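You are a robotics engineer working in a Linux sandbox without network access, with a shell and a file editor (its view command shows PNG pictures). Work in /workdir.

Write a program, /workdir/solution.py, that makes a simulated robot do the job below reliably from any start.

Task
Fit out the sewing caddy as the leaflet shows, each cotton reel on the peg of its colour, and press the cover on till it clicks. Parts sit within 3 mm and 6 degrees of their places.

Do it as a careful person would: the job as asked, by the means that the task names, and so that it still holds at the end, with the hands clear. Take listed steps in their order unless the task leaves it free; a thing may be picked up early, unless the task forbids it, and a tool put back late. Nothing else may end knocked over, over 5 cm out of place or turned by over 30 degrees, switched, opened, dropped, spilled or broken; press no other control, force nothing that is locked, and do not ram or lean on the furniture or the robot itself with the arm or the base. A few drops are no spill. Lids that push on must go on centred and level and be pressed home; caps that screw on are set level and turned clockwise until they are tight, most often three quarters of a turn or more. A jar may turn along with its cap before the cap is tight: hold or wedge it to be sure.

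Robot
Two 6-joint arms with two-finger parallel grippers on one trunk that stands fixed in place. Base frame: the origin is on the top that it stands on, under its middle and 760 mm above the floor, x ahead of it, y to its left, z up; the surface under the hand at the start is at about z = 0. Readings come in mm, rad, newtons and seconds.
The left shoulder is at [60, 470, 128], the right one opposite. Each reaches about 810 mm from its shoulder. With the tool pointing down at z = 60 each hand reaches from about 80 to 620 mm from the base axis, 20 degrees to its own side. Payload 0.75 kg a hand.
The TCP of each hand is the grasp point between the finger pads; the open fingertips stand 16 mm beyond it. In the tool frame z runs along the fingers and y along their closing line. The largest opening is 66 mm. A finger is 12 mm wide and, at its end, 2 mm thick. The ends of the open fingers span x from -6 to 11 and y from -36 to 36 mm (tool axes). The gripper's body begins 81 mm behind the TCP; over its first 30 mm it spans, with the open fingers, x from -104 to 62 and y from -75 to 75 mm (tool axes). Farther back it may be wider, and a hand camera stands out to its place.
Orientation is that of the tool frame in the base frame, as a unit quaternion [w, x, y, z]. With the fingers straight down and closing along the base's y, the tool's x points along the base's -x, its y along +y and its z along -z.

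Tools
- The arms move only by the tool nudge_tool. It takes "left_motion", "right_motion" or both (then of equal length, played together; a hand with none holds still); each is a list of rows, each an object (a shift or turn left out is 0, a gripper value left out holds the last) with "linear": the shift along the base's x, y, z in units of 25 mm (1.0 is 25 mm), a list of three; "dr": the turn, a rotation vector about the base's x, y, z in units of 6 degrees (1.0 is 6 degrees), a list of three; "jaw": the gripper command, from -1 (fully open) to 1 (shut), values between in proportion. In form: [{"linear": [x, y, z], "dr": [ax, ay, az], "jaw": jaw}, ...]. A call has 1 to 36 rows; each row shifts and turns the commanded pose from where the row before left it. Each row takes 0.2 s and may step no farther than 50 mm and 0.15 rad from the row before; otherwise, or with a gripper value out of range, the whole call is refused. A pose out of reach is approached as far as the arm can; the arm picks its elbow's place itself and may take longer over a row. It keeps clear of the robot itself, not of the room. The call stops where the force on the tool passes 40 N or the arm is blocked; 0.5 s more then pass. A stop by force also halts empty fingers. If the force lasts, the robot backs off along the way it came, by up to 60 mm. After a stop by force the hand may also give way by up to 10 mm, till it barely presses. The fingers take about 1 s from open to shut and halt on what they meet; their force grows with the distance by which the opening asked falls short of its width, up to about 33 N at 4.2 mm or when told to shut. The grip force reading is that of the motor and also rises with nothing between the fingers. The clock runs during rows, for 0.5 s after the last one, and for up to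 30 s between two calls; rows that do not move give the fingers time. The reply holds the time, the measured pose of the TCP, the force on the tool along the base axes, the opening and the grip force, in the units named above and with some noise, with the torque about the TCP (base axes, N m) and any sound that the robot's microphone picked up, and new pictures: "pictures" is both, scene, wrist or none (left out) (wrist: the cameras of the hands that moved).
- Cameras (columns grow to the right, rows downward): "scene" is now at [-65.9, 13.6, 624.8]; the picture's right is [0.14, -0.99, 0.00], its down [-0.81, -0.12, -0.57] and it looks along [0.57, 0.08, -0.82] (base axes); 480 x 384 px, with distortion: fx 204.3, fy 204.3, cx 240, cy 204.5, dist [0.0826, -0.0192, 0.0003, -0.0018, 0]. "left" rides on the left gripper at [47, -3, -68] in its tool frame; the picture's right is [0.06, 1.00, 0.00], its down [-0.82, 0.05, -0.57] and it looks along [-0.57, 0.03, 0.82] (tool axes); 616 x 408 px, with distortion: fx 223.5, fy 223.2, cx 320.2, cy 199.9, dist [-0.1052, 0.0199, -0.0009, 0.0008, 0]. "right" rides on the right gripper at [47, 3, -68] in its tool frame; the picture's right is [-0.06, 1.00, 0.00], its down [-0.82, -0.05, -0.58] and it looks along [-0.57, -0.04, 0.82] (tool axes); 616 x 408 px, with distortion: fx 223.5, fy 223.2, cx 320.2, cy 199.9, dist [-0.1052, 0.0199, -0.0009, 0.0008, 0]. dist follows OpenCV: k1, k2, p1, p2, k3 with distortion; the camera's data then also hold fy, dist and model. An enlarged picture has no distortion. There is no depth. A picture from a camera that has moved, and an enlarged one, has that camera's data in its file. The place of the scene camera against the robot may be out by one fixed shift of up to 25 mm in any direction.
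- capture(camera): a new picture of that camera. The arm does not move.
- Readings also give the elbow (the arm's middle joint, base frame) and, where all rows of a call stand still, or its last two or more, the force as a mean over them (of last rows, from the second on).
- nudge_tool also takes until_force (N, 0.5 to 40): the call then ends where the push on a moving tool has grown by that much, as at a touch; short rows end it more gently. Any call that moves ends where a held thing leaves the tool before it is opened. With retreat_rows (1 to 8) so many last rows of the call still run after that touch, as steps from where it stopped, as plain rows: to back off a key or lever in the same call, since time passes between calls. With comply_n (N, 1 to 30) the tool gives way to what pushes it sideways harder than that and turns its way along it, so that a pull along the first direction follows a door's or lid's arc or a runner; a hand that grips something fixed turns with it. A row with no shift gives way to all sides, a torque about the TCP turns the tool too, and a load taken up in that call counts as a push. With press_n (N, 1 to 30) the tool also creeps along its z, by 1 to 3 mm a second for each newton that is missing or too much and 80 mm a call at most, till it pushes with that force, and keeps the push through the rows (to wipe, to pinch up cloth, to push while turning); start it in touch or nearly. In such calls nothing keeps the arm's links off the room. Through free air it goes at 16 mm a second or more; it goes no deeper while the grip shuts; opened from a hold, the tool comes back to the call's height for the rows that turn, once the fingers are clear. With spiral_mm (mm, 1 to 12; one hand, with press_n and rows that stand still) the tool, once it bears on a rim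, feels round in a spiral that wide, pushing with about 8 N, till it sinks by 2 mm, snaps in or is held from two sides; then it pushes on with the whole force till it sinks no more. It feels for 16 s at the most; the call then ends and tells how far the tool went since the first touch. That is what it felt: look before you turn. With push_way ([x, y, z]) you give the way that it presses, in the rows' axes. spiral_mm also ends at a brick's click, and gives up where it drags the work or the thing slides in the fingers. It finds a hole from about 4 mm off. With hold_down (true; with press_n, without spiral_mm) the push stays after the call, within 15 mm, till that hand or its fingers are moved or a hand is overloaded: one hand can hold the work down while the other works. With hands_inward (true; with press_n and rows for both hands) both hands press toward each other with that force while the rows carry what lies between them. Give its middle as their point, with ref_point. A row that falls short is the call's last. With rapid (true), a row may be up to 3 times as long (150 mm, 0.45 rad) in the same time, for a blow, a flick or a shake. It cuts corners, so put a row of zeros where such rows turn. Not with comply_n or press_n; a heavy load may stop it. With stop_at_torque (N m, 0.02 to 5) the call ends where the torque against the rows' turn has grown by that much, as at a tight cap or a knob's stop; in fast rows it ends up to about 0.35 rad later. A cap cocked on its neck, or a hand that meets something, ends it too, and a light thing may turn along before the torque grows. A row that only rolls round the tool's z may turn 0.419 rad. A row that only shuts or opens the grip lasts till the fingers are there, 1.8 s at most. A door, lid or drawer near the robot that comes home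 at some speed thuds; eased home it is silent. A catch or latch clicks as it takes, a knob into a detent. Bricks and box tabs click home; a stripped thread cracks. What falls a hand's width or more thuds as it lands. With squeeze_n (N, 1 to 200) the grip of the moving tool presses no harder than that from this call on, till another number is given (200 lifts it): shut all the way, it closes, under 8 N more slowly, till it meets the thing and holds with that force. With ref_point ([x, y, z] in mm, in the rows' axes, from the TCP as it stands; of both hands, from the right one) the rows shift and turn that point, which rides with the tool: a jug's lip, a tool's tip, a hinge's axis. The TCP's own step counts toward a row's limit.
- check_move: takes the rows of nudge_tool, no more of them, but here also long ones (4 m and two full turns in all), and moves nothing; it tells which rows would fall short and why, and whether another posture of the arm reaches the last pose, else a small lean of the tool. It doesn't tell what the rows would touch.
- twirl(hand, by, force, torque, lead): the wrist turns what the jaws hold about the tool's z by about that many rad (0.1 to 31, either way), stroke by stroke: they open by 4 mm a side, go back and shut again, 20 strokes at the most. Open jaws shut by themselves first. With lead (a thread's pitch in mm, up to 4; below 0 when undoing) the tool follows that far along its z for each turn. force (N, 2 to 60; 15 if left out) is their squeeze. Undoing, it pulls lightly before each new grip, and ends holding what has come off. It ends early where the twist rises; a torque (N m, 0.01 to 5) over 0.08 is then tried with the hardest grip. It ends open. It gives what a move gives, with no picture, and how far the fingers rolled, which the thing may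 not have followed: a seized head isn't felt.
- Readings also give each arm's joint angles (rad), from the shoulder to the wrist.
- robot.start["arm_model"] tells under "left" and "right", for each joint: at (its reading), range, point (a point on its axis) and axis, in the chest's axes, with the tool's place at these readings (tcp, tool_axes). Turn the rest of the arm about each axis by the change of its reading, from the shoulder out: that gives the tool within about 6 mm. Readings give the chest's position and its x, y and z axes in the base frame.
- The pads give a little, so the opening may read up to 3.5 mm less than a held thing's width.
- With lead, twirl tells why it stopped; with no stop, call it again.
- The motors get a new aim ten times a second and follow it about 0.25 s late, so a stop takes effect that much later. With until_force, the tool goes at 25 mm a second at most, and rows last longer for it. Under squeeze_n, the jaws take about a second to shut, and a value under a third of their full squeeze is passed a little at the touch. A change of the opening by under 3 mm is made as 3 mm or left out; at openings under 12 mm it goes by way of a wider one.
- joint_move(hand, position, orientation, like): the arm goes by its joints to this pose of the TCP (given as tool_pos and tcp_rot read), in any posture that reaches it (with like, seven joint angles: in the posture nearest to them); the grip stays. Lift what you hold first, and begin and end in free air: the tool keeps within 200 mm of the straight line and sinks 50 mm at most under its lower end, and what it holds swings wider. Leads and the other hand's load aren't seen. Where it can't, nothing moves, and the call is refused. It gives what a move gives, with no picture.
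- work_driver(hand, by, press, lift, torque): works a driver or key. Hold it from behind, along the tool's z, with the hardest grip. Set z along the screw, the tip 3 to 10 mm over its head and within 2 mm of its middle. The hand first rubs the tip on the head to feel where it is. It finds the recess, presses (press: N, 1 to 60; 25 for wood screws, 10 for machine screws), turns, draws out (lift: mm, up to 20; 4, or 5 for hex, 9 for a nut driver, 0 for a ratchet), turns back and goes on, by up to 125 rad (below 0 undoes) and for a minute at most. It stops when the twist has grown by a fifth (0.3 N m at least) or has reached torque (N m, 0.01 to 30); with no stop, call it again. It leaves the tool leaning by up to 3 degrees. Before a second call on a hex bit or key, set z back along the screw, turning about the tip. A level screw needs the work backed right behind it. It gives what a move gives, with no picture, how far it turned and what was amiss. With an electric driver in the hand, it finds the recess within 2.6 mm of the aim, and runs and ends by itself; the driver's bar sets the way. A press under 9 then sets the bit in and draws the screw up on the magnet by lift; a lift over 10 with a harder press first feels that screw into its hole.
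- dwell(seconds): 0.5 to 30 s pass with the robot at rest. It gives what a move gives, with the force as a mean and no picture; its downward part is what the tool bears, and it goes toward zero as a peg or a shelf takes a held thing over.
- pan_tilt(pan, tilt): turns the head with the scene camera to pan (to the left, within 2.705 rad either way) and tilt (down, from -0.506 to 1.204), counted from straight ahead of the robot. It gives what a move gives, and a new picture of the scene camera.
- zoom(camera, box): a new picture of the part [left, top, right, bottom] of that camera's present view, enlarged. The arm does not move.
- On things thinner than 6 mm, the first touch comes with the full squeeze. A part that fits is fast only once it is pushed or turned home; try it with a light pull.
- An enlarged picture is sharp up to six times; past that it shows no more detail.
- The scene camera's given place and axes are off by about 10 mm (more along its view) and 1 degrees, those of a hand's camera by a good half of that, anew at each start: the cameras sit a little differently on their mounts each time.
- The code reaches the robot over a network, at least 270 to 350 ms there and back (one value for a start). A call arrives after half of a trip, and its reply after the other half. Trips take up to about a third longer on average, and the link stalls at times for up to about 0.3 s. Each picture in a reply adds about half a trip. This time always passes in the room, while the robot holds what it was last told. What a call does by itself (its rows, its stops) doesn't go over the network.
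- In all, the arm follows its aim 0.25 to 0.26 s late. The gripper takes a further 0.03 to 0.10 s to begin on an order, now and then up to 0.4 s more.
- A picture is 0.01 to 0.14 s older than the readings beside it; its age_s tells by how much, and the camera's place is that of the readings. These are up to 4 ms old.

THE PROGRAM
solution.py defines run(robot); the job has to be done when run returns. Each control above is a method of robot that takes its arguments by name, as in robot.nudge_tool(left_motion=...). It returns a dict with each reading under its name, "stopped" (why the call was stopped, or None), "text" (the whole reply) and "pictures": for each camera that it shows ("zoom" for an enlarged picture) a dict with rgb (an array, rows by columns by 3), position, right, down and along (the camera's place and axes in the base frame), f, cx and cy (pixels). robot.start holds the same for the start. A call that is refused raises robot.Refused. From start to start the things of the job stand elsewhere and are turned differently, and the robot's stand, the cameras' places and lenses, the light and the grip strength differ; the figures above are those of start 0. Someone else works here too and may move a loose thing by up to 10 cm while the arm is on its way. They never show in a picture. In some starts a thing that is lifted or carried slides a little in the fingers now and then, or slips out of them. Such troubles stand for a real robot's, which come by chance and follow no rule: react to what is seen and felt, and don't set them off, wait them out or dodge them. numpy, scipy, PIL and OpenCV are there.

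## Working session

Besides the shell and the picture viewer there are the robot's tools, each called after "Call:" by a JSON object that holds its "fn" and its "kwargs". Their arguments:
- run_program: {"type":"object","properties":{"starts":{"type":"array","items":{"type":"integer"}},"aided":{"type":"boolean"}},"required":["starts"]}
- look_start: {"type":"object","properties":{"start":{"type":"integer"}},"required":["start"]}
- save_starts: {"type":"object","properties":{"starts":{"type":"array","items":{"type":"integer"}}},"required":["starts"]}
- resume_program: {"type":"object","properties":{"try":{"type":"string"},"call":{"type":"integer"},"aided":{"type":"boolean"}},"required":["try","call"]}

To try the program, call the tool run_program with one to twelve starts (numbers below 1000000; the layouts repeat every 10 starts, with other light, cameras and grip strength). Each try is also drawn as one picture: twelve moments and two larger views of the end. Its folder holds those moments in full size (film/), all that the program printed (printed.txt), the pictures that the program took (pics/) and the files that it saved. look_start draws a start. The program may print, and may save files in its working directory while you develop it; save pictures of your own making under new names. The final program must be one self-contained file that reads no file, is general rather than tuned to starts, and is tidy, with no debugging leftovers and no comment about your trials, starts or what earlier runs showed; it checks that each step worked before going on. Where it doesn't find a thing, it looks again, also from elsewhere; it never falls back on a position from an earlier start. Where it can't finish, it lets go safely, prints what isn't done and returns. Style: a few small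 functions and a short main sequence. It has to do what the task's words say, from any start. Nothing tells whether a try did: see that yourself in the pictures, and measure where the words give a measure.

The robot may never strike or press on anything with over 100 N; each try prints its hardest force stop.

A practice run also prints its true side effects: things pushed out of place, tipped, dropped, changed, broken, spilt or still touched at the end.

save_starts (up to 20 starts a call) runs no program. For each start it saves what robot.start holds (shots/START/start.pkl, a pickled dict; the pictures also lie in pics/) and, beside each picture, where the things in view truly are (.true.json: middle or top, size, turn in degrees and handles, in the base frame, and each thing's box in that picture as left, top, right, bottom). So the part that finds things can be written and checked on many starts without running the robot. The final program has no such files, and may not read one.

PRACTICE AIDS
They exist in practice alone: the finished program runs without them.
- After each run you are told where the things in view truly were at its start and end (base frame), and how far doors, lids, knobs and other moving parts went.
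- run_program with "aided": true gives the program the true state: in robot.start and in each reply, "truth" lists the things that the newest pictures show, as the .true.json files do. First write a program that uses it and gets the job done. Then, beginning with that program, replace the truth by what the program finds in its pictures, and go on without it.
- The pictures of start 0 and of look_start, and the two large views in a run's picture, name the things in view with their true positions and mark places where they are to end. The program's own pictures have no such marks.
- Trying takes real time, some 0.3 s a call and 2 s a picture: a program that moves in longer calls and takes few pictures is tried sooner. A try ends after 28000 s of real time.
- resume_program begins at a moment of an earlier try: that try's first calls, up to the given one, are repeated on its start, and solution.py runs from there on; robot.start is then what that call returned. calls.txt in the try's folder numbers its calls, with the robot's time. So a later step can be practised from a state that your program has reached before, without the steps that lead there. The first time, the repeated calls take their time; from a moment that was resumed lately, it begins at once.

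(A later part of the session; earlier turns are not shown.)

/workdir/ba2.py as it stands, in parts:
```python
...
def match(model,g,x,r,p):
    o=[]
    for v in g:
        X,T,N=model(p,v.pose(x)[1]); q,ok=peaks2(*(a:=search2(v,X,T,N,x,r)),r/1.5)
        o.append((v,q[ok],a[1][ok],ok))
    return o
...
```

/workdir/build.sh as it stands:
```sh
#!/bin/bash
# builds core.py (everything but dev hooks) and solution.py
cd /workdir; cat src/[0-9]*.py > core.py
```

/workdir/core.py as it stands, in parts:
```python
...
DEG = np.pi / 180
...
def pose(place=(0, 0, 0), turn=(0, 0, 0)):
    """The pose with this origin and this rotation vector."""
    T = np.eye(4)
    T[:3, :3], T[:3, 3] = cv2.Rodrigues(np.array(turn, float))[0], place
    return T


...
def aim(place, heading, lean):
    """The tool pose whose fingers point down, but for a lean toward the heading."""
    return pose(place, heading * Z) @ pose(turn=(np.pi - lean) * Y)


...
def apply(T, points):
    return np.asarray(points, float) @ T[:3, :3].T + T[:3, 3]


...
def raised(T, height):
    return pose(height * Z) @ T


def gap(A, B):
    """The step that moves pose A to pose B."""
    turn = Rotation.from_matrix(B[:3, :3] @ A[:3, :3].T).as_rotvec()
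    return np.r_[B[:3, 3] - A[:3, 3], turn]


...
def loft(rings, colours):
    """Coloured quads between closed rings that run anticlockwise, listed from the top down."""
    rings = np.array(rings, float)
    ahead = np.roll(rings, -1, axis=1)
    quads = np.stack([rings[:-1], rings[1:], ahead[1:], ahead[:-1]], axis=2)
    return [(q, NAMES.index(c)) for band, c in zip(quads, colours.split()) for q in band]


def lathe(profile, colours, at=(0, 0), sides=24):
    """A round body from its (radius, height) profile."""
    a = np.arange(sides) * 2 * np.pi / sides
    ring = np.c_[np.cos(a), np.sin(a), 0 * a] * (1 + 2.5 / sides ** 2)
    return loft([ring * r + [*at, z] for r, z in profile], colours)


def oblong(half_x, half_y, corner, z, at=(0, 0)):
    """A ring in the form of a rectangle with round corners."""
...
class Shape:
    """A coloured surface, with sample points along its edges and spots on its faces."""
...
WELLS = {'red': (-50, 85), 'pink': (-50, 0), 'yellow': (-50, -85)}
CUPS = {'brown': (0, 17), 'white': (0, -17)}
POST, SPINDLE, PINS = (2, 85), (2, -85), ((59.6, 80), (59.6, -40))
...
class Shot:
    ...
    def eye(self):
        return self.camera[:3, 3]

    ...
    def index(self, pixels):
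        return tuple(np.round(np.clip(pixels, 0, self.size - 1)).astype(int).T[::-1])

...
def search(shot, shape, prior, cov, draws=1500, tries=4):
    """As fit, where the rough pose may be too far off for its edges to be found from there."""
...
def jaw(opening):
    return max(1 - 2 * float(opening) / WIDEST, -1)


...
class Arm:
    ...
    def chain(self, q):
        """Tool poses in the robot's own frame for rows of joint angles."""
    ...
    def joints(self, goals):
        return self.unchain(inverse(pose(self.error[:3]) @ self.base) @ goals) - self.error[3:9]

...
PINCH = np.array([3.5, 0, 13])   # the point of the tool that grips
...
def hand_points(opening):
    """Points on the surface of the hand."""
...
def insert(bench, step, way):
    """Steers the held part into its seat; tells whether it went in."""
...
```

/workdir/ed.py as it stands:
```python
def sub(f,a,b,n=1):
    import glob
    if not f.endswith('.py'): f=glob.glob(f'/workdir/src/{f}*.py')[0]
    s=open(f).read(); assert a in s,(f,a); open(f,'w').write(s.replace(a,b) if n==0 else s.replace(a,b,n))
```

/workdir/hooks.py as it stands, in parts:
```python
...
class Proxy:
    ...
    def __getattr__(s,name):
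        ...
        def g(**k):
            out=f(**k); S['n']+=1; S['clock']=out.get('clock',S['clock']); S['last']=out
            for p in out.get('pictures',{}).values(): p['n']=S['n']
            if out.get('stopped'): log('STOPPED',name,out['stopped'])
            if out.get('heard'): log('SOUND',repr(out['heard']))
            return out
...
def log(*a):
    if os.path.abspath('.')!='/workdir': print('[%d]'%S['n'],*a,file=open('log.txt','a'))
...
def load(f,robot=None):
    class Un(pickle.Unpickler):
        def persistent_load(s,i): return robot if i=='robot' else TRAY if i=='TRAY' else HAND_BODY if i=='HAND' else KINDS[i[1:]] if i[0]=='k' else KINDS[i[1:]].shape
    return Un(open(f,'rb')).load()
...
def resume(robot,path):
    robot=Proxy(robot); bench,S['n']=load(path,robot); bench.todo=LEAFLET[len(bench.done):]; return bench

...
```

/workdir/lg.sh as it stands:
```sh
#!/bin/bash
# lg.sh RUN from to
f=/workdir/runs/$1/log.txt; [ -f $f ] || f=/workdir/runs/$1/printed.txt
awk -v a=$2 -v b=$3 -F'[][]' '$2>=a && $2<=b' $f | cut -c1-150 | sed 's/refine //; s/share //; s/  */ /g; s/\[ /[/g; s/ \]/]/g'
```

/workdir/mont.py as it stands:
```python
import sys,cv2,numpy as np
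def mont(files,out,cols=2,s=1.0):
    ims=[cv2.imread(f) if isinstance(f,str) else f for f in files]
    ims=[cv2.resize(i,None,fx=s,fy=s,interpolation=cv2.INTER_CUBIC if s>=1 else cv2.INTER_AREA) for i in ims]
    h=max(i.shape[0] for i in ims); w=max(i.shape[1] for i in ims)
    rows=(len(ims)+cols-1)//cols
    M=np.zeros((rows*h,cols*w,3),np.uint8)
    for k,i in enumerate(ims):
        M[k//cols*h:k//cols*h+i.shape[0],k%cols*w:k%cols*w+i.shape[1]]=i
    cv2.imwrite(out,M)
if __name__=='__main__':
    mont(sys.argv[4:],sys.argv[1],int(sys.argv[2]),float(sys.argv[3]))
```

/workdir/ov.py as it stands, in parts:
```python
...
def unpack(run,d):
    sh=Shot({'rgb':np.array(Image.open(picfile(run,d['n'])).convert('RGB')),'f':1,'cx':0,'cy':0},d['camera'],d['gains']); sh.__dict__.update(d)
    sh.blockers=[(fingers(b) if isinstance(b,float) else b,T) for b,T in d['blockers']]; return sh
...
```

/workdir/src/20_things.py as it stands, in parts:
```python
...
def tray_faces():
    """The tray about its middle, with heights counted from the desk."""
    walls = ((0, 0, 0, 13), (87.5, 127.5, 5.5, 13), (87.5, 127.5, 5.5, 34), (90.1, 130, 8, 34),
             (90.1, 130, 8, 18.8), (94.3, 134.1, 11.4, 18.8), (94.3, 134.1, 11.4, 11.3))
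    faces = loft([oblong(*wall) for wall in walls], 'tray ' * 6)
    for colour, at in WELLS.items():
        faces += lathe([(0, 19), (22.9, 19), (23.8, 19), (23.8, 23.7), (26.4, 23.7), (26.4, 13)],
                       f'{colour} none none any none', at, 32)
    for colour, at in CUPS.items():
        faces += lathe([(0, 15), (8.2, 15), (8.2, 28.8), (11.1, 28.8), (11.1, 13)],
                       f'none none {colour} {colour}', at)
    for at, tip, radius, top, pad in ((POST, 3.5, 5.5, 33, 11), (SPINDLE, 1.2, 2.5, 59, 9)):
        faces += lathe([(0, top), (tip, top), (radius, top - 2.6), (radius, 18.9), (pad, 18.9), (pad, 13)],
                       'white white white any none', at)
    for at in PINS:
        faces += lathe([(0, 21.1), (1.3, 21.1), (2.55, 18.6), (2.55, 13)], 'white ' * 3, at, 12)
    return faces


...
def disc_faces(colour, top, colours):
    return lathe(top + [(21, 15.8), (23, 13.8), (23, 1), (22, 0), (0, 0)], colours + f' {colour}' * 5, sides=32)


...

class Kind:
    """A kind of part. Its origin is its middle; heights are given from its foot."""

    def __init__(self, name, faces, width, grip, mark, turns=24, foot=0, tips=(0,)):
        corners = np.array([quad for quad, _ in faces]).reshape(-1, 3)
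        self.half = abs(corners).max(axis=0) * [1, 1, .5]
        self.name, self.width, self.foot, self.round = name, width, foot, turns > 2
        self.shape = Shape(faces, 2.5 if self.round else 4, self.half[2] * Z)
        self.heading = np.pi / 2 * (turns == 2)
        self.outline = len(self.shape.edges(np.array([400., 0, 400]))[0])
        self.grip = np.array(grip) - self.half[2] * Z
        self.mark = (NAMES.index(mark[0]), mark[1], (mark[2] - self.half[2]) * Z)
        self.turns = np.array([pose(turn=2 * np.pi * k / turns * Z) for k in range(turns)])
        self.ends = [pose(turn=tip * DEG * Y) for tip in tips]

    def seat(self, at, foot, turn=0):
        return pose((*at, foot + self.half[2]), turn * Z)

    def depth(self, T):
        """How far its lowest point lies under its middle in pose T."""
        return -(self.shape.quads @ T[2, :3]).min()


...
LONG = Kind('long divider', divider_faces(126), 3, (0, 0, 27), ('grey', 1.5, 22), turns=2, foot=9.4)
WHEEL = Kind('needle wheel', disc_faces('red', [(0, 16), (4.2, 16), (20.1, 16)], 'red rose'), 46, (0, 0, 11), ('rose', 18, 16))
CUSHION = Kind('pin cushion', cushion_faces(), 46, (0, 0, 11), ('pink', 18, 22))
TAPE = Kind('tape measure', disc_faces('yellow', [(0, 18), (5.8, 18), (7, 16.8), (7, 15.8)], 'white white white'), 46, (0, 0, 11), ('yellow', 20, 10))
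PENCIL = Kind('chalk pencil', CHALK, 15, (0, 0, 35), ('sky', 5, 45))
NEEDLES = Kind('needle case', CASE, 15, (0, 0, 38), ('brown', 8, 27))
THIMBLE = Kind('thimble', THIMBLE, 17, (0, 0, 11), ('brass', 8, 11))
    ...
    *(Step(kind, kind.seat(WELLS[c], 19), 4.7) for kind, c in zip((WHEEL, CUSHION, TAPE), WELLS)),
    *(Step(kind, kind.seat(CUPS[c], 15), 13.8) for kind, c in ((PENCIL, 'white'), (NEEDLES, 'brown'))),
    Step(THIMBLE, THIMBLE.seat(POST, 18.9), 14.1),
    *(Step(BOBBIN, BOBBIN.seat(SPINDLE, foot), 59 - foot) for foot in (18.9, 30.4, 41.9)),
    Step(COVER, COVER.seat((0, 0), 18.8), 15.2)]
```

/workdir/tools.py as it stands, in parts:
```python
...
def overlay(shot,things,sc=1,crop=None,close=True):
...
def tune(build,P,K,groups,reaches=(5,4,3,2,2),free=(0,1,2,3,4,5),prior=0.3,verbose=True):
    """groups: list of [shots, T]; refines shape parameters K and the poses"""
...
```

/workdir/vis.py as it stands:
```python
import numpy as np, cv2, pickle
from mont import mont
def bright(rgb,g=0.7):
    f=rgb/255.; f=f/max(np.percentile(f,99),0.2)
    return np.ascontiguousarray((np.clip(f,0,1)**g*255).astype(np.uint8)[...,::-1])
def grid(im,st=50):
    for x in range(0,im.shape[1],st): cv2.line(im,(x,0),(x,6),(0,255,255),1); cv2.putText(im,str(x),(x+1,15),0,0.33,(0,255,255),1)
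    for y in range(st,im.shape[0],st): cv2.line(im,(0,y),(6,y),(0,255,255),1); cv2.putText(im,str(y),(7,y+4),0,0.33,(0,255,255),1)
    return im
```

View /workdir/v/a.png

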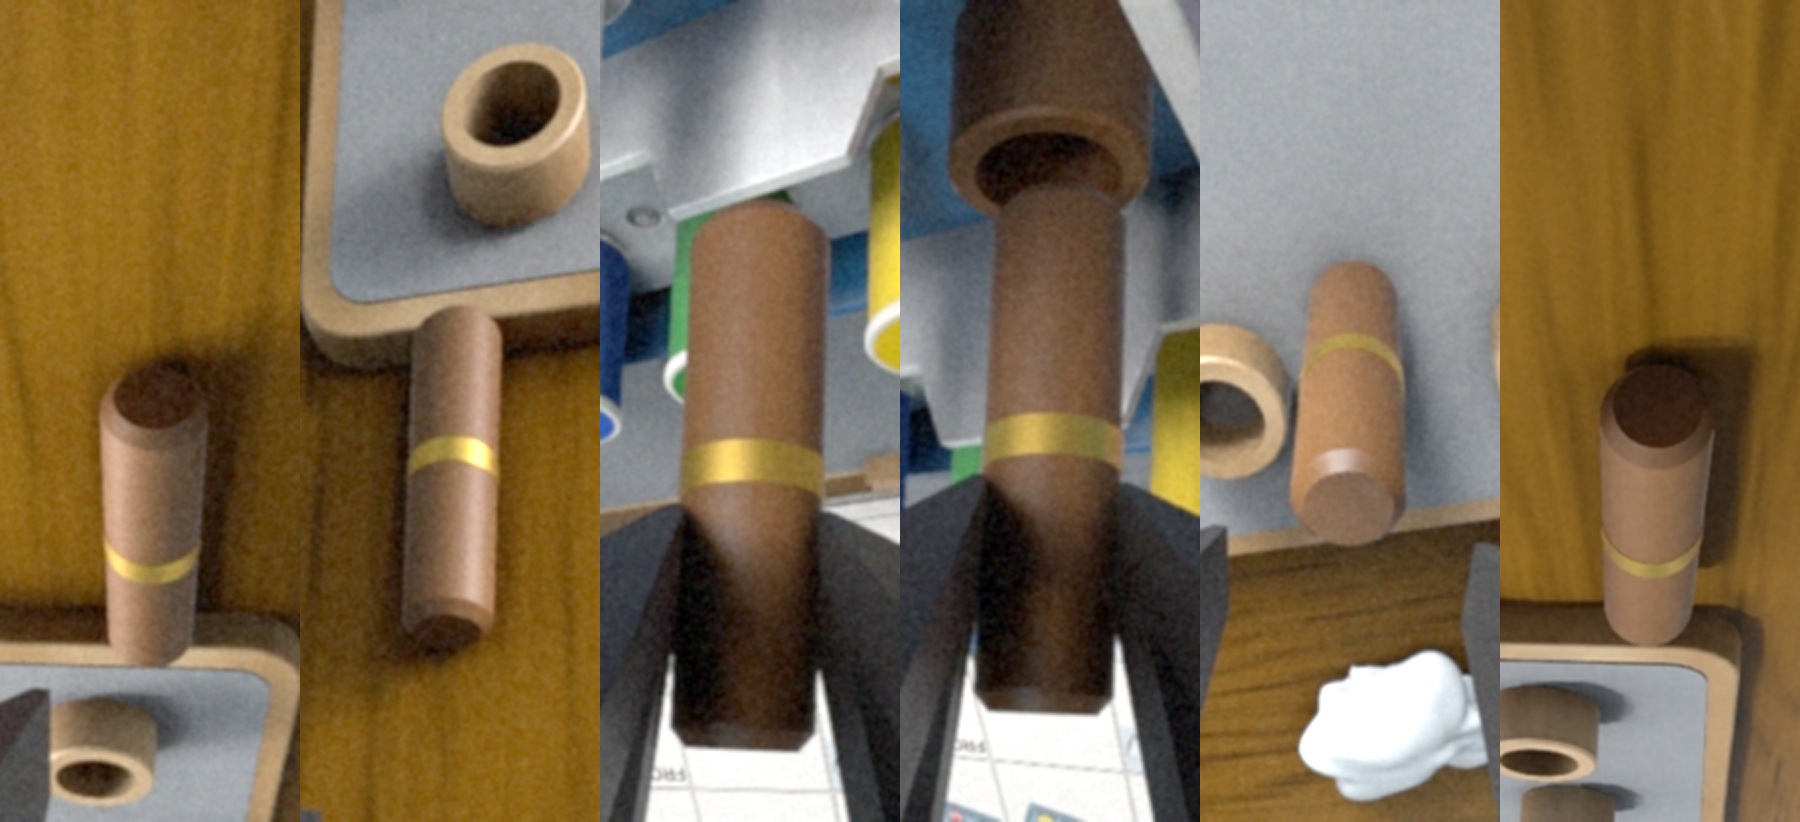

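```bash
cd /workdir; export OMP_NUM_THREADS=1 OPENBLAS_NUM_THREADS=1; cat > t32.py <<'E'
from ov import *
from tools import tune
np.set_printoptions(precision=2)
R='runs/023_start5'; L=load(R+'/views.pkl')
def tray(P):
    walls = ((0, 0, 0, 13), (P['ix'], P['iy'], 5.5, 13), (P['ix'], P['iy'], 5.5, P['top']), (P['ox'], P['oy'], 8, P['top']),
             (P['ox'], P['oy'], 8, P['lz']), (P['lx'], P['ly'], 11.4, P['lz']), (P['lx'], P['ly'], 11.4, P['bz']))
    faces = loft([oblong(*wall) for wall in walls], 'tray ' * 6)
    for colour, at in WELLS.items():
        faces += lathe([(0, 19), (22.9, 19), (P['wi'], 19), (P['wi'], P['wz']), (P['wo'], P['wz']), (P['wo'], 13)],f'{colour} none none any none', at, 32)
    for colour, at in CUPS.items():
        faces += lathe([(0, 13), (P['ci'], 13), (P['ci'], P['cz']), (P['co'], P['cz']), (P['co'], 13)],f'none none {colour} {colour}', at)
    for at, tip, radius, top, pad in ((POST, P['pt'], P['pr'], P['pz'], 11), (SPINDLE, 1.2, P['sr'], P['sz'], 9)):
        faces += lathe([(0, top), (tip, top), (radius, top - 2.6), (radius, 18.9), (pad, 18.9), (pad, 13)],'white white white any none', at)
    return Shape(faces,4)
P=dict(ix=87.5,iy=127.5,top=34,ox=90.1,oy=130,lz=21.5,lx=93,ly=133,bz=10,wi=23.8,wo=26.4,wz=23.7,ci=8.2,co=11.1,cz=28.8,pt=3.5,pr=5.5,pz=33,sr=2.5,sz=59)
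G=[]
for i,(n,ok,w,s) in enumerate(L):
    if 4<=i<=18 or i in(19,20):
        a,b=unpack(R,w),unpack(R,s); b.blockers=a.blockers; a.camera=b.camera; G.append([[a,b],np.eye(4)])
tune(tray,P,[k for k in P if k not in('top',)],G,reaches=(6,5,4,3,3),verbose=True)
print([ (gap(np.eye(4),g[1])/U).round(1).tolist() for g in G[:6]])
mont([overlay(G[i][0][j],[(tray(P),G[i][1])],1.2) for i,j in((5,1),(8,1),(5,0),(9,1))],'v/a.png',2,1)
E
python t32.py
```

```text
6 14911 0.823; 5 14810 0.677; 4 14704 0.607; 3 14309 0.541; 3 14323 0.531; 
 {'ix': 88.36, 'iy': 127.14, 'ox': 89.6, 'oy': 129.91, 'lz': 20.15, 'lx': 93.57, 'ly': 134.11, 'bz': 11.05, 'wi': 23.55, 'wo': 26.87, 'wz': 23.18, 'ci': 8.02, 'co': 11.33, 'cz': 28.1, 'pt': 3.56, 'pr': 5.61, 'pz': 32.62, 'sr': 2.62, 'sz': 58.84}
[[-0.8, -0.3, 0.9, -0.3, -0.4, 0.2], [0.2, 0.1, 0.4, -0.0, -0.4, 0.1], [-1.1, -0.5, 1.1, -0.2, -0.3, 0.1], [0.0, -0.0, 2.2, 0.2, -0.7, -0.1], [-0.2, 0.6, 1.7, -0.1, -0.1, 0.1], [0.3, 0.1, 0.6, -0.0, -0.3, 0.1]]
```

View /workdir/v/a.png

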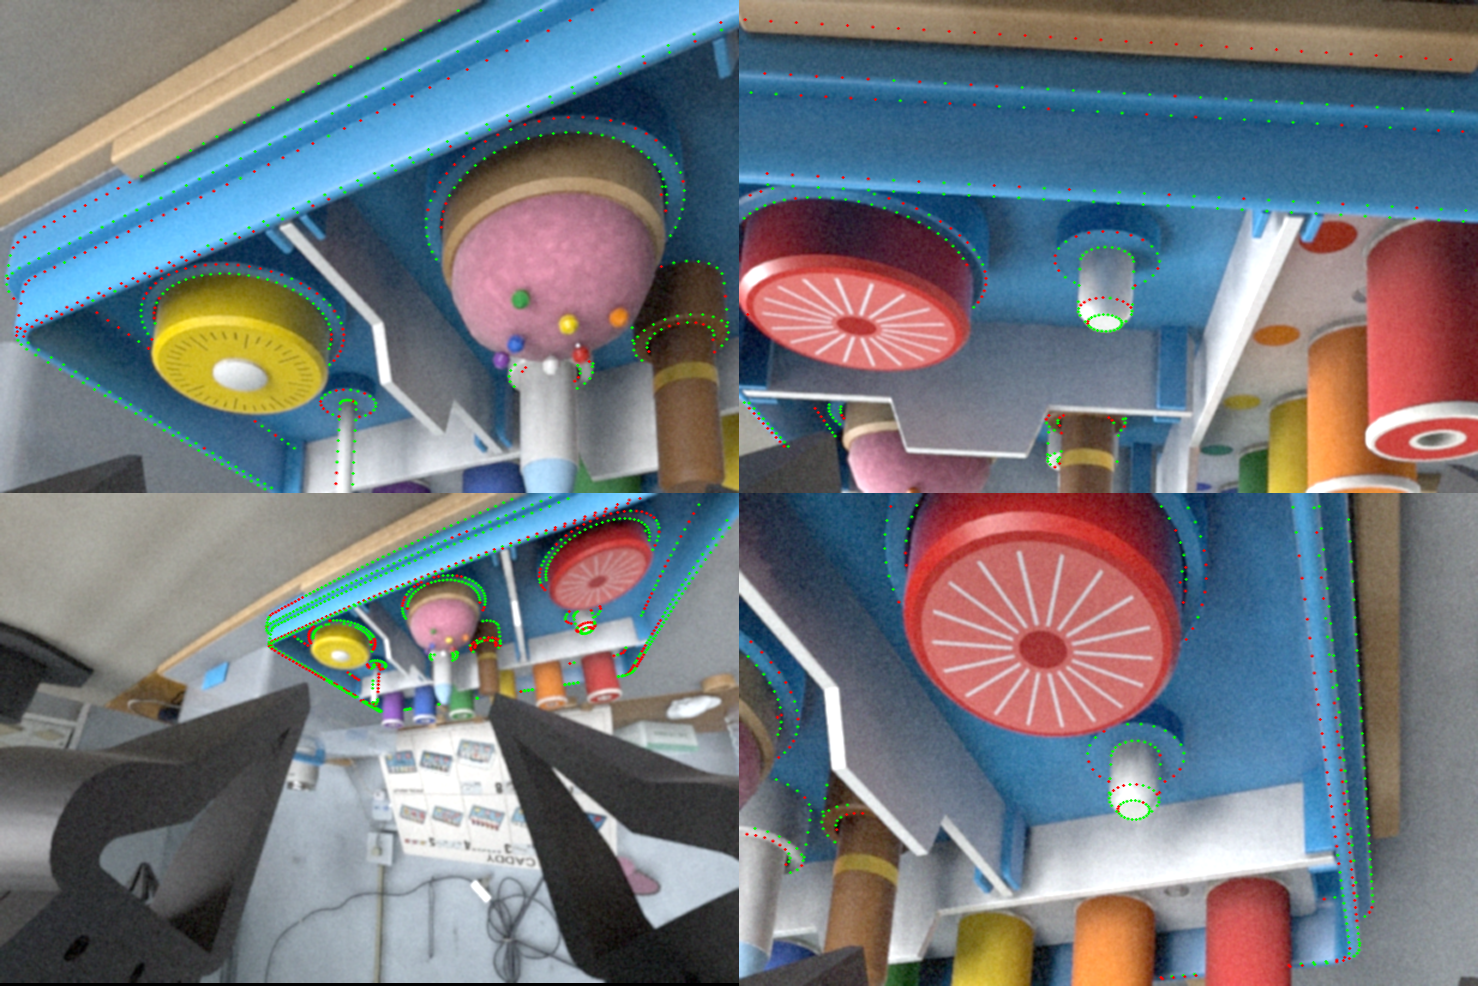

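```bash
cd /workdir; export OMP_NUM_THREADS=1 OPENBLAS_NUM_THREADS=1; python - <<'E'
from ed import sub
sub('20',"(90.1, 130, 8, 18.8), (94.3, 134.1, 11.4, 18.8), (94.3, 134.1, 11.4, 11.3))","(90.1, 130, 8, 20.8), (93.8, 134, 11.4, 20.8), (93.8, 134, 11.4, 11.3))")
sub('20',"[(0, 15), (8.2, 15), (8.2, 28.8), (11.1, 28.8), (11.1, 13)]","[(0, 13), (8.1, 13), (8.1, 28.8), (11.2, 28.8), (11.2, 13)]")
sub('20',"(21, 15.8), (23, 13.8), (23, 1)","(21.5, 16.1), (23, 14.5), (23, 1)")
sub('20',"[(0, 16), (4.2, 16), (20.1, 16)]","[(0, 16.3), (4, 16.3), (20, 16.3)]")
sub('20',"[(0, 18), (5.8, 18), (7, 16.8), (7, 15.8)], 'white white white'","[(0, 17.1), (7, 17.1), (7, 16.1)], 'white white'")
s=open('src/20_things.py').read(); a=s.index('CHALK = '); b=s.index('class Kind')
s=s[:a]+'''CHALK = lathe([(0, 58), (2, 58), (7.5, 44), (7.5, 2.8), (5.5, 0), (0, 0)], 'sky sky white white white')
CASE = lathe([(0, 56), (5.8, 56), (7.5, 54), (7.5, 30.1), (7.5, 25.9), (7.5, 2), (5.8, 0), (0, 0)],
             'brown brown brown gold brown brown brown')
THIMBLE = lathe([(0, 22), (6.02, 22), (7.82, 18.85), (9, 3.5), (9.6, 2), (9.1, 0), (0, 0)], 'brass ' * 5 + 'any')
BOBBIN = lathe([(0, 12), (3, 12), (10.3, 12), (10.3, 10.9), (9.4, 10.9), (9.4, 1.1), (10.3, 1.1),
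                (10.3, 0), (3, 0), (0, 0)], 'dark grey grey none grey none grey grey dark')


'''+s[b:]
open('src/20_things.py','w').write(s)
sub('20',"CHALK, 15, (0, 0, 35), ('sky', 5, 45))","CHALK, 15, (0, 0, 37), ('sky', 5, 49))")
sub('20',"('brown', 8, 27))","('brown', 8, 28), tips=(0, 180))")
sub('20',"kind.seat(CUPS[c], 15), 13.8)","kind.seat(CUPS[c], 13), 15.8)")
sub('20',"THIMBLE.seat(POST, 18.9), 14.1)","THIMBLE.seat(POST, 19), 14)")
sub('20',"(18.9, 30.4, 41.9)","(19, 31, 43)")
sub('20',"COVER.seat((0, 0), 18.8), 15.2)","COVER.seat((0, 0), 22.6), 11.4)")
E
./build.sh; cat > t33.py <<'E'
from hooks import *
M=load('runs/019_start5/moves.pkl'); bench,_=load('runs/019_start5/state_17_1630.pkl'); arm=bench.arms[0]
np.set_printoptions(precision=2)
for m in M:
    if 1630<m['n']<1640 or 1596<m['n']<1604: print(m['n'],'want',m['path'][-1],'got',m['q'],'tcp',arm.chain(m['q'])[0,:3,3].round(),'F',m['force'])
print(arm.limits)
E
python t33.py
```

```text
1597 want [ 1.41 -0.17  2.26 -0.36  1.01  1.62] got [ 1.39 -0.17  2.27 -0.37  1.01  1.63] tcp [169. 205.  94.] F [0.8, -0.3, 0.9]
1599 want [ 1.29 -0.08  2.39 -0.4   0.7   1.36] got [ 1.28 -0.08  2.39 -0.41  0.69  1.37] tcp [192. 207.  38.] F [0.3, 1.5, 0.8]
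1600 want [ 1.29 -0.03  2.41 -0.45  0.62  1.42] got [ 1.28 -0.02  2.41 -0.45  0.62  1.43] tcp [191. 205.  19.] F [0.2, -1.1, -1.7]
1601 want [ 1.29 -0.03  2.41 -0.45  0.62  1.42] got [ 1.28 -0.03  2.41 -0.45  0.62  1.43] tcp [190. 204.  21.] F [-0.8, -0.7, -1.4]
1602 want [ 1.28 -0.03  2.41 -0.43  0.62  1.42] got [ 1.28 -0.03  2.41 -0.43  0.62  1.43] tcp [191. 204.  21.] F [-0.9, -0.2, -1.9]
1603 want [ 1.28 -0.03  2.41 -0.41  0.62  1.42] got [ 1.27 -0.03  2.41 -0.42  0.62  1.43] tcp [190. 205.  20.] F [-1.1, 0.9, 0.3]
1631 want [ 0.01 -0.74  2.64  0.21  1.13 -1.08] got [-0.   -0.73  2.62  0.22  1.13 -1.09] tcp [214. 431. 101.] F [-0.4, -0.5, 2.0]
1633 want [ 0.16 -0.57  2.76  0.18  0.85 -0.97] got [ 0.14 -0.57  2.73  0.19  0.89 -0.98] tcp [214. 420.  51.] F [1.7, 0.5, 2.6]
1634 want [ 0.16 -0.5   2.8   0.2   0.73 -0.99] got [ 0.13 -0.57  2.73  0.19  0.88 -0.99] tcp [214. 420.  49.] F [0.9, 0.5, 3.5]
1635 want [ 0.16 -0.5   2.8   0.2   0.73 -0.99] got [ 0.13 -0.58  2.73  0.19  0.94 -0.98] tcp [205. 420.  51.] F [-0.3, -0.1, -0.7]
1636 want [ 0.16 -0.5   2.8   0.2   0.73 -0.99] got [ 0.13 -0.57  2.72  0.19  0.95 -0.98] tcp [204. 420.  51.] F [1.6, 0.1, -3.2]
1637 want [ 0.13 -0.39  2.72  0.21  0.82 -1.01] got [ 0.11 -0.45  2.66  0.2   1.03 -0.99] tcp [203. 419.  50.] F [-2.3, -0.7, -2.0]
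1638 want [ 0.11 -0.29  2.66  0.21  0.9  -1.01] got [ 0.1  -0.36  2.6   0.21  1.1  -0.99] tcp [203. 418.  50.] F [-2.7, -0.2, -1.5]
1639 want [ 0.1  -0.21  2.6   0.22  0.97 -1.01] got [ 0.08 -0.27  2.56  0.22  1.16 -0.99] tcp [204. 418.  50.] F [-2.0, -1.2, -2.7]
[[-3.05  3.05]
 [-1.82  1.22]
 [ 0.03  3.11]
 [-3.05  3.05]
 [-1.83  2.2 ]
 [-3.05  3.05]]
```

```bash
cd /workdir; cat > solution.py <<'E'
import sys; sys.path.insert(0,'/workdir')
from hooks import *
def run(robot):
    bench=resume(robot,'/workdir/runs/019_start5/state_15_473.pkl'); arm=bench.arms[0]; out=[]
    def check(goal,show=False):
        rows=[]; last=arm.command
        for g in (raised(goal,120),goal):
            T=arm.chain(arm.joints(g))[0]; s=gap(last,T); last=T
            rows.append({'linear':(s[:3]/25).tolist(),'dr':(s[3:]/6/DEG).tolist(),'jaw':jaw(32)})
        r=bench.robot.check_move(left_motion=rows)
        if show: log({k:v for k,v in r.items() if k!='pictures'})
        return r['text']
    first=True
    for h in (-150,-120,-90,-60,-30,0,30,60,90):
        for l in (-15,0,15):
            g=aim((-105,407,7),h*DEG,l*DEG)@pose(-PINCH); t=check(g,first); first=False; log(h,l,repr(t))
E

```

```text
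(no output)
```

Call:
{"fn": "resume_program", "kwargs": {"try": "019_start5", "call": 473}}

```text
start 5: the program ran to its end; ended at 765 s after 27 calls; force stops 0; side effects: none; picture: runs/024_start5/film.png
truly, at the start (base frame, mm): reel rack middle [458.0, 15.0, 35.0], turned -90.0 degrees; red cotton reel middle [442.0, 192.0, 29.0], turned -90.0 degrees; orange cotton reel middle [529.0, 211.0, 29.0], turned 4.0 degrees; yellow cotton reel middle [576.0, 211.0, 20.0], turned 91.0 degrees; green cotton reel middle [415.0, 295.0, 29.0], turned -76.0 degrees; blue cotton reel middle [286.0, 390.0, 20.0], turned -55.0 degrees; purple cotton reel middle [442.0, 252.0, 29.0], turned -90.0 degrees; long divider middle [510.0, 15.0, 27.0], turned -90.0 degrees; short divider middle [540.0, 90.0, 27.0], turned -90.0 degrees; short divider middle [540.0, -60.0, 27.0], turned -90.0 degrees; needle wheel middle [386.0, 396.0, 9.0], turned -160.0 degrees; tape measure middle [245.0, 192.0, 18.0], turned -90.0 degrees; pin cushion middle [332.0, 250.0, 25.0], turned -126.0 degrees; brass thimble middle [226.0, 268.0, 20.0], turned -90.0 degrees; white bobbin middle [211.0, 423.0, 6.0], turned -105.0 degrees; white bobbin middle [196.0, 199.0, 6.0], turned 124.0 degrees
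truly, at the end (base frame, mm): reel rack middle [372.0, 15.0, 31.0], turned -90.0 degrees; red cotton reel middle [376.0, 115.0, 41.0], turned -105.0 degrees; orange cotton reel middle [376.0, 75.0, 41.0], turned -40.0 degrees; yellow cotton reel middle [376.0, 35.0, 41.0], turned 16.0 degrees; green cotton reel middle [376.0, -5.0, 41.0], turned -120.0 degrees; blue cotton reel middle [376.0, -45.0, 41.0], turned -115.0 degrees; purple cotton reel middle [376.0, -85.0, 41.0], turned -150.0 degrees; long divider middle [343.0, 15.0, 31.0], turned -90.0 degrees; short divider middle [282.0, -28.0, 31.0], turned 0.0 degrees; short divider middle [282.0, 58.0, 31.0], turned 180.0 degrees; needle wheel middle [263.0, 99.0, 28.0], turned 169.0 degrees; tape measure middle [263.0, -71.0, 28.0], turned -90.0 degrees; pin cushion middle [263.0, 14.0, 35.0], turned 124.0 degrees; white bobbin middle [211.0, 423.0, 6.0], turned -105.0 degrees; white bobbin middle [196.0, 199.0, 6.0], turned 124.0 degrees; needle tube middle [313.0, 32.0, 41.0], turned 82.0 degrees
```

```bash
cd /workdir; cut -c1-420 runs/024_start5/log.txt
```

```text
[474] {'stopped': None, 'text': "left hand would fall short: row 2 (row 2: the arm would meet the robot's body; short by 52.0 mm and 0.0 rad; no clear posture reaches the last pose from here; it does with the tool turned by [0.436, 0.279, 0.122] rad about the base axes)", 'left hand would fall short': "row 2 (row 2: the arm would meet the robot's body; short by 52.0 mm and 0.0 rad; no clear posture reaches the last p
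[474] -150 -15 "left hand would fall short: row 2 (row 2: the arm would meet the robot's body; short by 52.0 mm and 0.0 rad; no clear posture reaches the last pose from here; it does with the tool turned by [0.436, 0.279, 0.122] rad about the base axes)"
[475] -150 0 "left hand would fall short: row 2 (row 2: the arm would meet the robot's body; short by 27.0 mm and 0.0 rad; no clear posture reaches the last pose from here; it does with the tool turned by [0.227, 0.14, 0.0] rad about the base axes)"
[476] -150 15 'every row is in reach'
[477] -120 -15 "left hand would fall short: row 2 (row 2: the arm would meet the robot's body; short by 39.0 mm and 0.0 rad; no clear posture reaches the last pose from here; it does with the tool turned by [0.122, 0.227, 0.052] rad about the base axes)"
[478] -120 0 "left hand would fall short: row 2 (row 2: the arm would meet the robot's body; short by 14.0 mm and 0.0 rad; no clear posture reaches the last pose from here; it does with the tool turned by [0.122, 0.227, 0.0] rad about the base axes)"
[479] -120 15 "left hand would fall short: row 2 (row 2: the arm would meet the robot's body; short by 4.0 mm and 0.0 rad; no clear posture reaches the last pose from here; it does with the tool turned by [0.122, 0.227, -0.07] rad about the base axes)"
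[480] -90 -15 "left hand would fall short: row 2 (row 2: the arm would meet the robot's body; short by 15.0 mm and 0.0 rad; no clear posture reaches the last pose from here; it does with the tool turned by [-0.017, 0.262, 0.052] rad about the base axes)"
[481] -90 0 'every row is in reach'
[482] -90 15 "left hand would fall short: row 2 (row 2: the arm would meet the robot's body; short by 4.0 mm and 0.0 rad; no clear posture reaches the last pose from here; it does with the tool turned by [-0.017, 0.244, -0.07] rad about the base axes)"
[483] -60 -15 'every row is in reach'
[484] -60 0 "left hand would fall short: row 2 (row 2: the arm would meet the robot's body; short by 22.0 mm and 0.0 rad; no clear posture reaches the last pose from here; it does with the tool turned by [-0.14, 0.227, -0.017] rad about the base axes)"
[485] -60 15 "left hand would fall short: row 2 (row 2: the arm would meet the robot's body; short by 35.0 mm and 0.017 rad; no clear posture reaches the last pose from here; it does with the tool turned by [-0.14, 0.209, -0.07] rad about the base axes)"
[486] -30 -15 'every row is in reach'
[487] -30 0 'every row is in reach'
[488] -30 15 "left hand would fall short: row 2 (row 2: the arm would meet the robot's body; short by 27.0 mm and 0.0 rad; no clear posture reaches the last pose from here; it does with the tool turned by [0.122, 0.227, 0.0] rad about the base axes)"
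[489] 0 -15 'every row is in reach'
[490] 0 0 'every row is in reach'
[491] 0 15 "left hand would fall short: row 2 (row 2: the arm would meet the robot's body; short by 30.0 mm and 0.0 rad; no clear posture reaches the last pose from here; it does with the tool turned by [-0.017, 0.262, -0.017] rad about the base axes)"
[492] 30 -15 'every row is in reach'
[493] 30 0 "left hand would fall short: row 2 (row 2: the arm would meet the robot's body; short by 20.0 mm and 0.0 rad; no clear posture reaches the last pose from here; it does with the tool turned by [-0.14, 0.227, -0.017] rad about the base axes)"
[494] 30 15 "left hand would fall short: row 2 (row 2: the arm would meet the robot's body; short by 45.0 mm and 0.0 rad; no clear posture reaches the last pose from here; it does with the tool turned by [-0.279, 0.436, -0.017] rad about the base axes)"
[495] 60 -15 "left hand would fall short: row 2 (row 2: the arm would meet the robot's body; short by 5.0 mm and 0.0 rad; no clear posture reaches the last pose from here; it does with the tool turned by [-0.087, 0.244, -0.052] rad about the base axes)"
[496] 60 0 "left hand would fall short: row 2 (row 2: the arm would meet the robot's body; short by 4.0 mm and 0.0 rad; no clear posture reaches the last pose from here; it does with the tool turned by [-0.087, 0.244, -0.017] rad about the base axes)"
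[497] 60 15 "left hand would fall short: row 2 (row 2: the arm would meet the robot's body; short by 37.0 mm and 0.0 rad; no clear posture reaches the last pose from here; it does with the tool turned by [-0.087, 0.244, 0.035] rad about the base axes)"
[498] 90 -15 "left hand would fall short: row 2 (row 2: the arm would meet the robot's body; short by 4.0 mm and 0.0 rad; no clear posture reaches the last pose from here; it does with the tool turned by [-0.017, 0.244, -0.07] rad about the base axes)"
[499] 90 0 'every row is in reach'
[500] 90 15 "left hand would fall short: row 2 (row 2: the arm would meet the robot's body; short by 7.0 mm and 0.0 rad; no clear posture reaches the last pose from here; it does with the tool turned by [-0.192, 0.175, 0.035] rad about the base axes)"
```

```bash
cd /workdir; export OMP_NUM_THREADS=1 OPENBLAS_NUM_THREADS=1; cat > t34.py <<'E'
from hooks import *
import re
bench,_=load('runs/019_start5/state_15_473.pkl'); arm=bench.arms[0]; print(arm.shoulder, arm.error[:3], arm.error[3:9]/DEG)
rows=[]
for l in open('runs/024_start5/log.txt'):
    m=re.match(r'\[\d+\] (-?\d+) (-?\d+) (.*)',l)
    if not m: continue
    h,le=int(m[1]),int(m[2]); s=re.search(r'short by ([\d.]+)',m[3]); s=float(s[1]) if s else 0
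    g=aim((-105,407,7),h*DEG,le*DEG)@pose(-PINCH); T=arm.chain(arm.joints(g))[0]
    P=apply(T,hand_points(32))-arm.root; r=np.linalg.norm(P[:,:2],axis=1); z=P[:,2]+128
    w=apply(T,[0,0,-100])-arm.root
    rows.append((s,h,le,[int(r[(z>a)&(z<=b)].min()) if ((z>a)&(z<=b)).any() else 0 for a,b in((0,40),(40,80),(80,110),(110,150),(150,250))],int(np.linalg.norm(w[:2]))))
for r in sorted(rows): print(r)
E
python t34.py
```

```text
[-251.2  451.4  127.1] [-0.2  1.4 -0.9] [ 0.9  0.3 -0.7 -2.7  1.8  0.2]
(0, -150, 15, [127, 108, 93, 91, 91], 171)
(0, -90, 0, [118, 102, 75, 74, 103], 153)
(0, -60, -15, [129, 124, 120, 112, 130], 176)
(0, -30, -15, [146, 147, 123, 113, 151], 183)
(0, -30, 0, [139, 130, 88, 87, 110], 155)
(0, 0, -15, [142, 140, 123, 113, 146], 183)
(0, 0, 0, [133, 123, 88, 87, 106], 155)
(0, 30, -15, [130, 121, 117, 120, 128], 176)
(0, 90, 0, [116, 99, 64, 64, 102], 151)
(4.0, -120, 15, [124, 107, 73, 74, 114], 160)
(4.0, -90, 15, [115, 101, 67, 66, 103], 147)
(4.0, 60, 0, [119, 104, 71, 71, 107], 152)
(4.0, 90, -15, [114, 100, 65, 65, 103], 147)
(5.0, 60, -15, [124, 109, 82, 85, 116], 163)
(7.0, 90, 15, [118, 100, 71, 73, 111], 160)
(14.0, -120, 0, [118, 104, 69, 69, 106], 151)
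(15.0, -90, -15, [117, 106, 88, 92, 114], 163)
(20.0, 30, 0, [120, 106, 94, 94, 96], 154)
(22.0, -60, 0, [124, 110, 98, 97, 96], 154)
(27.0, -150, 0, [116, 94, 70, 70, 86], 149)
(27.0, -30, 15, [132, 67, 61, 58, 49], 127)
(30.0, 0, 15, [121, 68, 62, 60, 45], 127)
(35.0, -60, 15, [116, 90, 81, 73, 62], 135)
(37.0, 60, 15, [112, 100, 66, 66, 105], 146)
(39.0, -120, -15, [111, 100, 66, 66, 105], 146)
(45.0, 30, 15, [108, 88, 68, 65, 70], 134)
(52.0, -150, -15, [100, 50, 46, 44, 70], 130)
```

```bash
cd /workdir; ./lg.sh 019_start0 347 447; ./lg.sh 018_start1 0 2000 | awk '/step 9/{f=1} /step 10/{f=0} f' 
```

```text
[347] short divider [0.2 0.6 0.7 0.1 0.3 -0.1] 0.98 n 60 at [-30.8 -41.9 31.2] axis [0.3 -0.1]
[347] == step 9 long divider t=573
[347] plan l2.8 -90/30>-90/30 at [199.4 0.3 26.9] tilt 0
[350] long divider [-1.6 3.2 1.9 0.4 0. 0.1] 0.92 n 97 at [197.8 3.5 28.8] axis [-0.3 -0.4]
[350] plan l2.7 -90/30>-90/30 at [197.8 3.5 28.8] tilt 0
[353] settled in 1 [-0.4 0.1 0.9]
[355] grip 0.0 -> 1.9 F34 moved [0.7 0.7 0.1]
[360] long divider [-0.3 -2.9 -3.5 -0.4 -0.1 0.2] 0.81 n 299 at [29.7 -5.4 97.8] axis [0.2 0.3]
[364] long divider [-0.2 0. 1. 0.3 -0.2 0.2] 0.83 n 287 at [31.4 0.8 55.7] axis [-0.3 -0.4]
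[372] settled in 8 [-0.5 -0.7 1.]
[373] entered [0.5 -0. 3.8] F [-3.4 3.4 0.]
[377] long divider [-0.2 -0.7 0.3 -4. 1. 0.4] 0.72 n 293 at [32.3 -2.3 42.8] axis [0.5 5.2]
[382] long divider [0.3 0.1 -0.4 0. -1.1 -0.6] 0.79 n 290 at [27.5 0.2 56.1] axis [-0.8 -0.3]
[385] settled in 3 [0.1 0.6 -0.6]
[386] entered [0.5 -1.1 3.7] F [-2. 2.8 0.2]
[390] long divider [-0. 1.8 -0.1 6.5 1.6 -0.9] 0.78 n 310 at [32.5 -1.3 42.1] axis [1.1 -5.1]
[395] long divider [0. -0.4 0.4 0.3 -1.5 0.9] 0.80 n 270 at [29.6 -1.2 54.8] axis [-1.2 -0.6]
[403] settled in 8 [0.5 -1. 1.6]
[404] entered [2. -1.4 9.3] F [-1.5 4.3 3.9]
[409] long divider [0. -0.2 0.2 -0.2 -0. 0.1] 0.78 n 266 at [29.3 -0. 56.5] axis [0.1 -0.3]
[411] settled in 2 [0.3 -0.2 1.]
[412] entered [0.5 -2.3 3.9] F [-4.2 5.3 0.6]
[416] long divider [-0.3 -0.8 0.6 -3.4 0.7 0.4] 0.80 n 296 at [32.9 -6.4 43.4] axis [0.3 5.1]
[421] long divider [0.2 0.3 -0.4 0.1 -0.6 -0.4] 0.82 n 286 at [31.7 -2.5 59.8] axis [-0.5 0.3]
[428] settled in 7 [-0.3 -0.3 -1.1]
[429] entered [1.8 -0.6 5.] F [-0.4 1.3 1.7]
[433] long divider [0.2 -0. -0.9 -2.3 0. 1.1] 0.80 n 312 at [34.3 -0.7 38.1] axis [-0.5 2.9]
[438] long divider [0. -0.4 0.3 0.3 -0.3 -1.3] 0.81 n 292 at [29.4 -1.6 56.9] axis [-0.1 -0.5]
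[439] settled in 1 [0.2 0.4 0.1]
[440] entered [-0.6 -0. 1.9] F [-1.3 1.1 0.]
[444] long divider [-0.1 1.2 0.7 0.5 0.5 -0.3] 0.82 n 286 at [30.2 0.9 31.3] axis [0.6 -0.1]
[445] grip 8.0 -> 7.8 F0 moved [-0.1 0.8 -0.2]
[447] long divider [-0.6 0.7 0.7 -0.1 0.3 -0.] 0.85 n 82 at [30. 0.7 31.2] axis [0.3 0.1]
[447] == step 10 needle wheel t=722
[447] plan l0.0 -15/10>-45/10 at [80.4 368.9 8.3] tilt 0
[294] == step 9 long divider t=488
[294] plan l1.8 -90/30>-90/30 at [199. 0.2 26.7] tilt 0
[296] long divider [-1. 0.9 -0. -0.2 -0. -0.] 0.85 n 35 at [198. 1.1 26.6] axis [-0.2 0.2]
[296] plan l1.8 -90/30>-90/30 at [198. 1.1 26.6] tilt 0
[299] settled in 1 [-0.9 -0.7 1.4]
[301] grip 0.0 -> 2.0 F30 moved [1.8 0.1 0.1]
[305] long divider [0.4 -0.2 -1.7 -0.3 -1.9 0.3] 0.79 n 83 at [30.2 -1.5 103.9] axis [-2.3 0.6]
[308] long divider [0. -0.1 -0. -0. -0.2 0.1] 0.81 n 86 at [28.6 0.3 58.8] axis [-0.2 0.]
[316] settled in 8 [0.3 -0.4 0.4]
[317] entered [1.9 -3.6 8.2] F [-1.7 2.1 5.3]
[321] long divider [-0. -0.6 0.2 -2.2 -0. -0.] 0.80 n 83 at [28.6 -1. 55.8] axis [-0.1 2.2]
[325] settled in 4 [-0.3 0. 0.7]
[326] entered [0.7 -3.5 8.1] F [-2.7 3.4 4.9]
[330] long divider [-0. -0.2 -0.1 -0.2 0. 0.2] 0.84 n 88 at [30.7 -0.4 57.6] axis [0. 0.3]
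[331] settled in 1 [0.2 -0.5 1.1]
[332] entered [1.2 -0.2 3.5] F [-2. 3.7 -0.8]
[335] long divider [-0.7 0.3 0.8 -3.8 2.8 0.1] 0.73 n 82 at [31.1 0.7 40.8] axis [2.7 4.7]
[339] long divider [0.7 -0.4 -0.3 0. -2.5 -0.2] 0.74 n 78 at [30.5 -2.1 57.2] axis [-2.7 0.4]
[340] settled in 1 [0.4 0.3 0.]
[341] entered [-0.1 0.5 0.9] F [-1.3 2.7 -0.6]
[344] long divider [0. 0.1 -0. 0.2 -0. 0.5] 0.70 n 72 at [30.9 -0. 30.8] axis [-0.2 0.2]
[345] grip 8.0 -> 7.8 F0 moved [0.4 -0.4 0.1]
[347] long divider [-0.3 -0.5 0.9 -0.3 -0.2 -0.1] 0.85 n 34 at [30. -0.5 30.7] axis [-0.2 0.3]
```

```bash
cd /workdir; export OMP_NUM_THREADS=1 OPENBLAS_NUM_THREADS=1; cat > t35.py <<'E'
from hooks import *
import glob
for run in ('019_start0','018_start1','019_start5'):
  M=load(f'runs/{run}/moves.pkl')
  for f in sorted(glob.glob(f'runs/{run}/o/*long_div*')):
    s,k,T,cov,R=load(f); y=(np.degrees(np.arctan2(R[1,0],R[0,0]))+90)%180-90
    print(f[5:15],f.split('/')[-1][:4],'yaw %.1f'%y,'ends',apply(R,[[0,126,-17.5],[0,-126,-17.5]])[:,[0,2]].ravel())
E
python t35.py
```

```text
019_start0 0350 yaw 0.0 ends [197.8  12.1 198.   10.5]
019_start0 0360 yaw 0.0 ends [29.7 81.1 29.5 79.6]
019_start0 0364 yaw 0.3 ends [32.  37.3 30.9 39.2]
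019_start0 0377 yaw 0.8 ends [34.  36.7 30.4 14. ]
019_start0 0382 yaw -0.9 ends [25.7 37.9 29.7 39.3]
019_start0 0390 yaw -0.8 ends [30.1 13.5 34.1 35.9]
019_start0 0395 yaw 1.1 ends [32.5 36.1 27.4 38.6]
019_start0 0409 yaw -0.1 ends [29.  38.3 29.6 39.7]
019_start0 0416 yaw 1.1 ends [35.4 37.1 30.2 14.8]
019_start0 0421 yaw -0.1 ends [31.6 43.  32.  41.7]
019_start0 0433 yaw 1.8 ends [38.4 27.2 30.6 14.2]
019_start0 0438 yaw -1.3 ends [26.7 38.3 32.2 40.5]
019_start0 0444 yaw 0.0 ends [30.1 13.6 30.  14.1]
019_start0 0447 yaw -0.0 ends [29.8 13.9 30.  13.6]
018_start1 0296 yaw -0.1 ends [198.2   8.7 197.9   9.5]
018_start1 0305 yaw 0.1 ends [31.  87.7 30.8 85.1]
018_start1 0308 yaw -0.0 ends [28.6 41.4 28.7 41.2]
018_start1 0321 yaw -0.3 ends [28.  43.1 29.2 33.5]
018_start1 0330 yaw 0.1 ends [30.8 40.7 30.5 39.4]
018_start1 0335 yaw 0.1 ends [31.1 33.8 29.5 13.1]
018_start1 0339 yaw -0.4 ends [30.5 40.6 32.1 38.9]
018_start1 0344 yaw 0.2 ends [31.4 13.7 30.5 12.8]
018_start1 0347 yaw -0.1 ends [29.8 13.8 30.3 12.6]
019_start5 0272 yaw 0.0 ends [198.2   8.2 198.4  10.8]
019_start5 0283 yaw -1.0 ends [28.9 82.6 33.3 85.4]
019_start5 0287 yaw 0.1 ends [33.8 40.6 33.4 40.5]
019_start5 0297 yaw 0.3 ends [31.6 12.2 30.4 13.6]
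019_start5 0300 yaw 0.1 ends [30.7 14.9 30.4 11.4]
```

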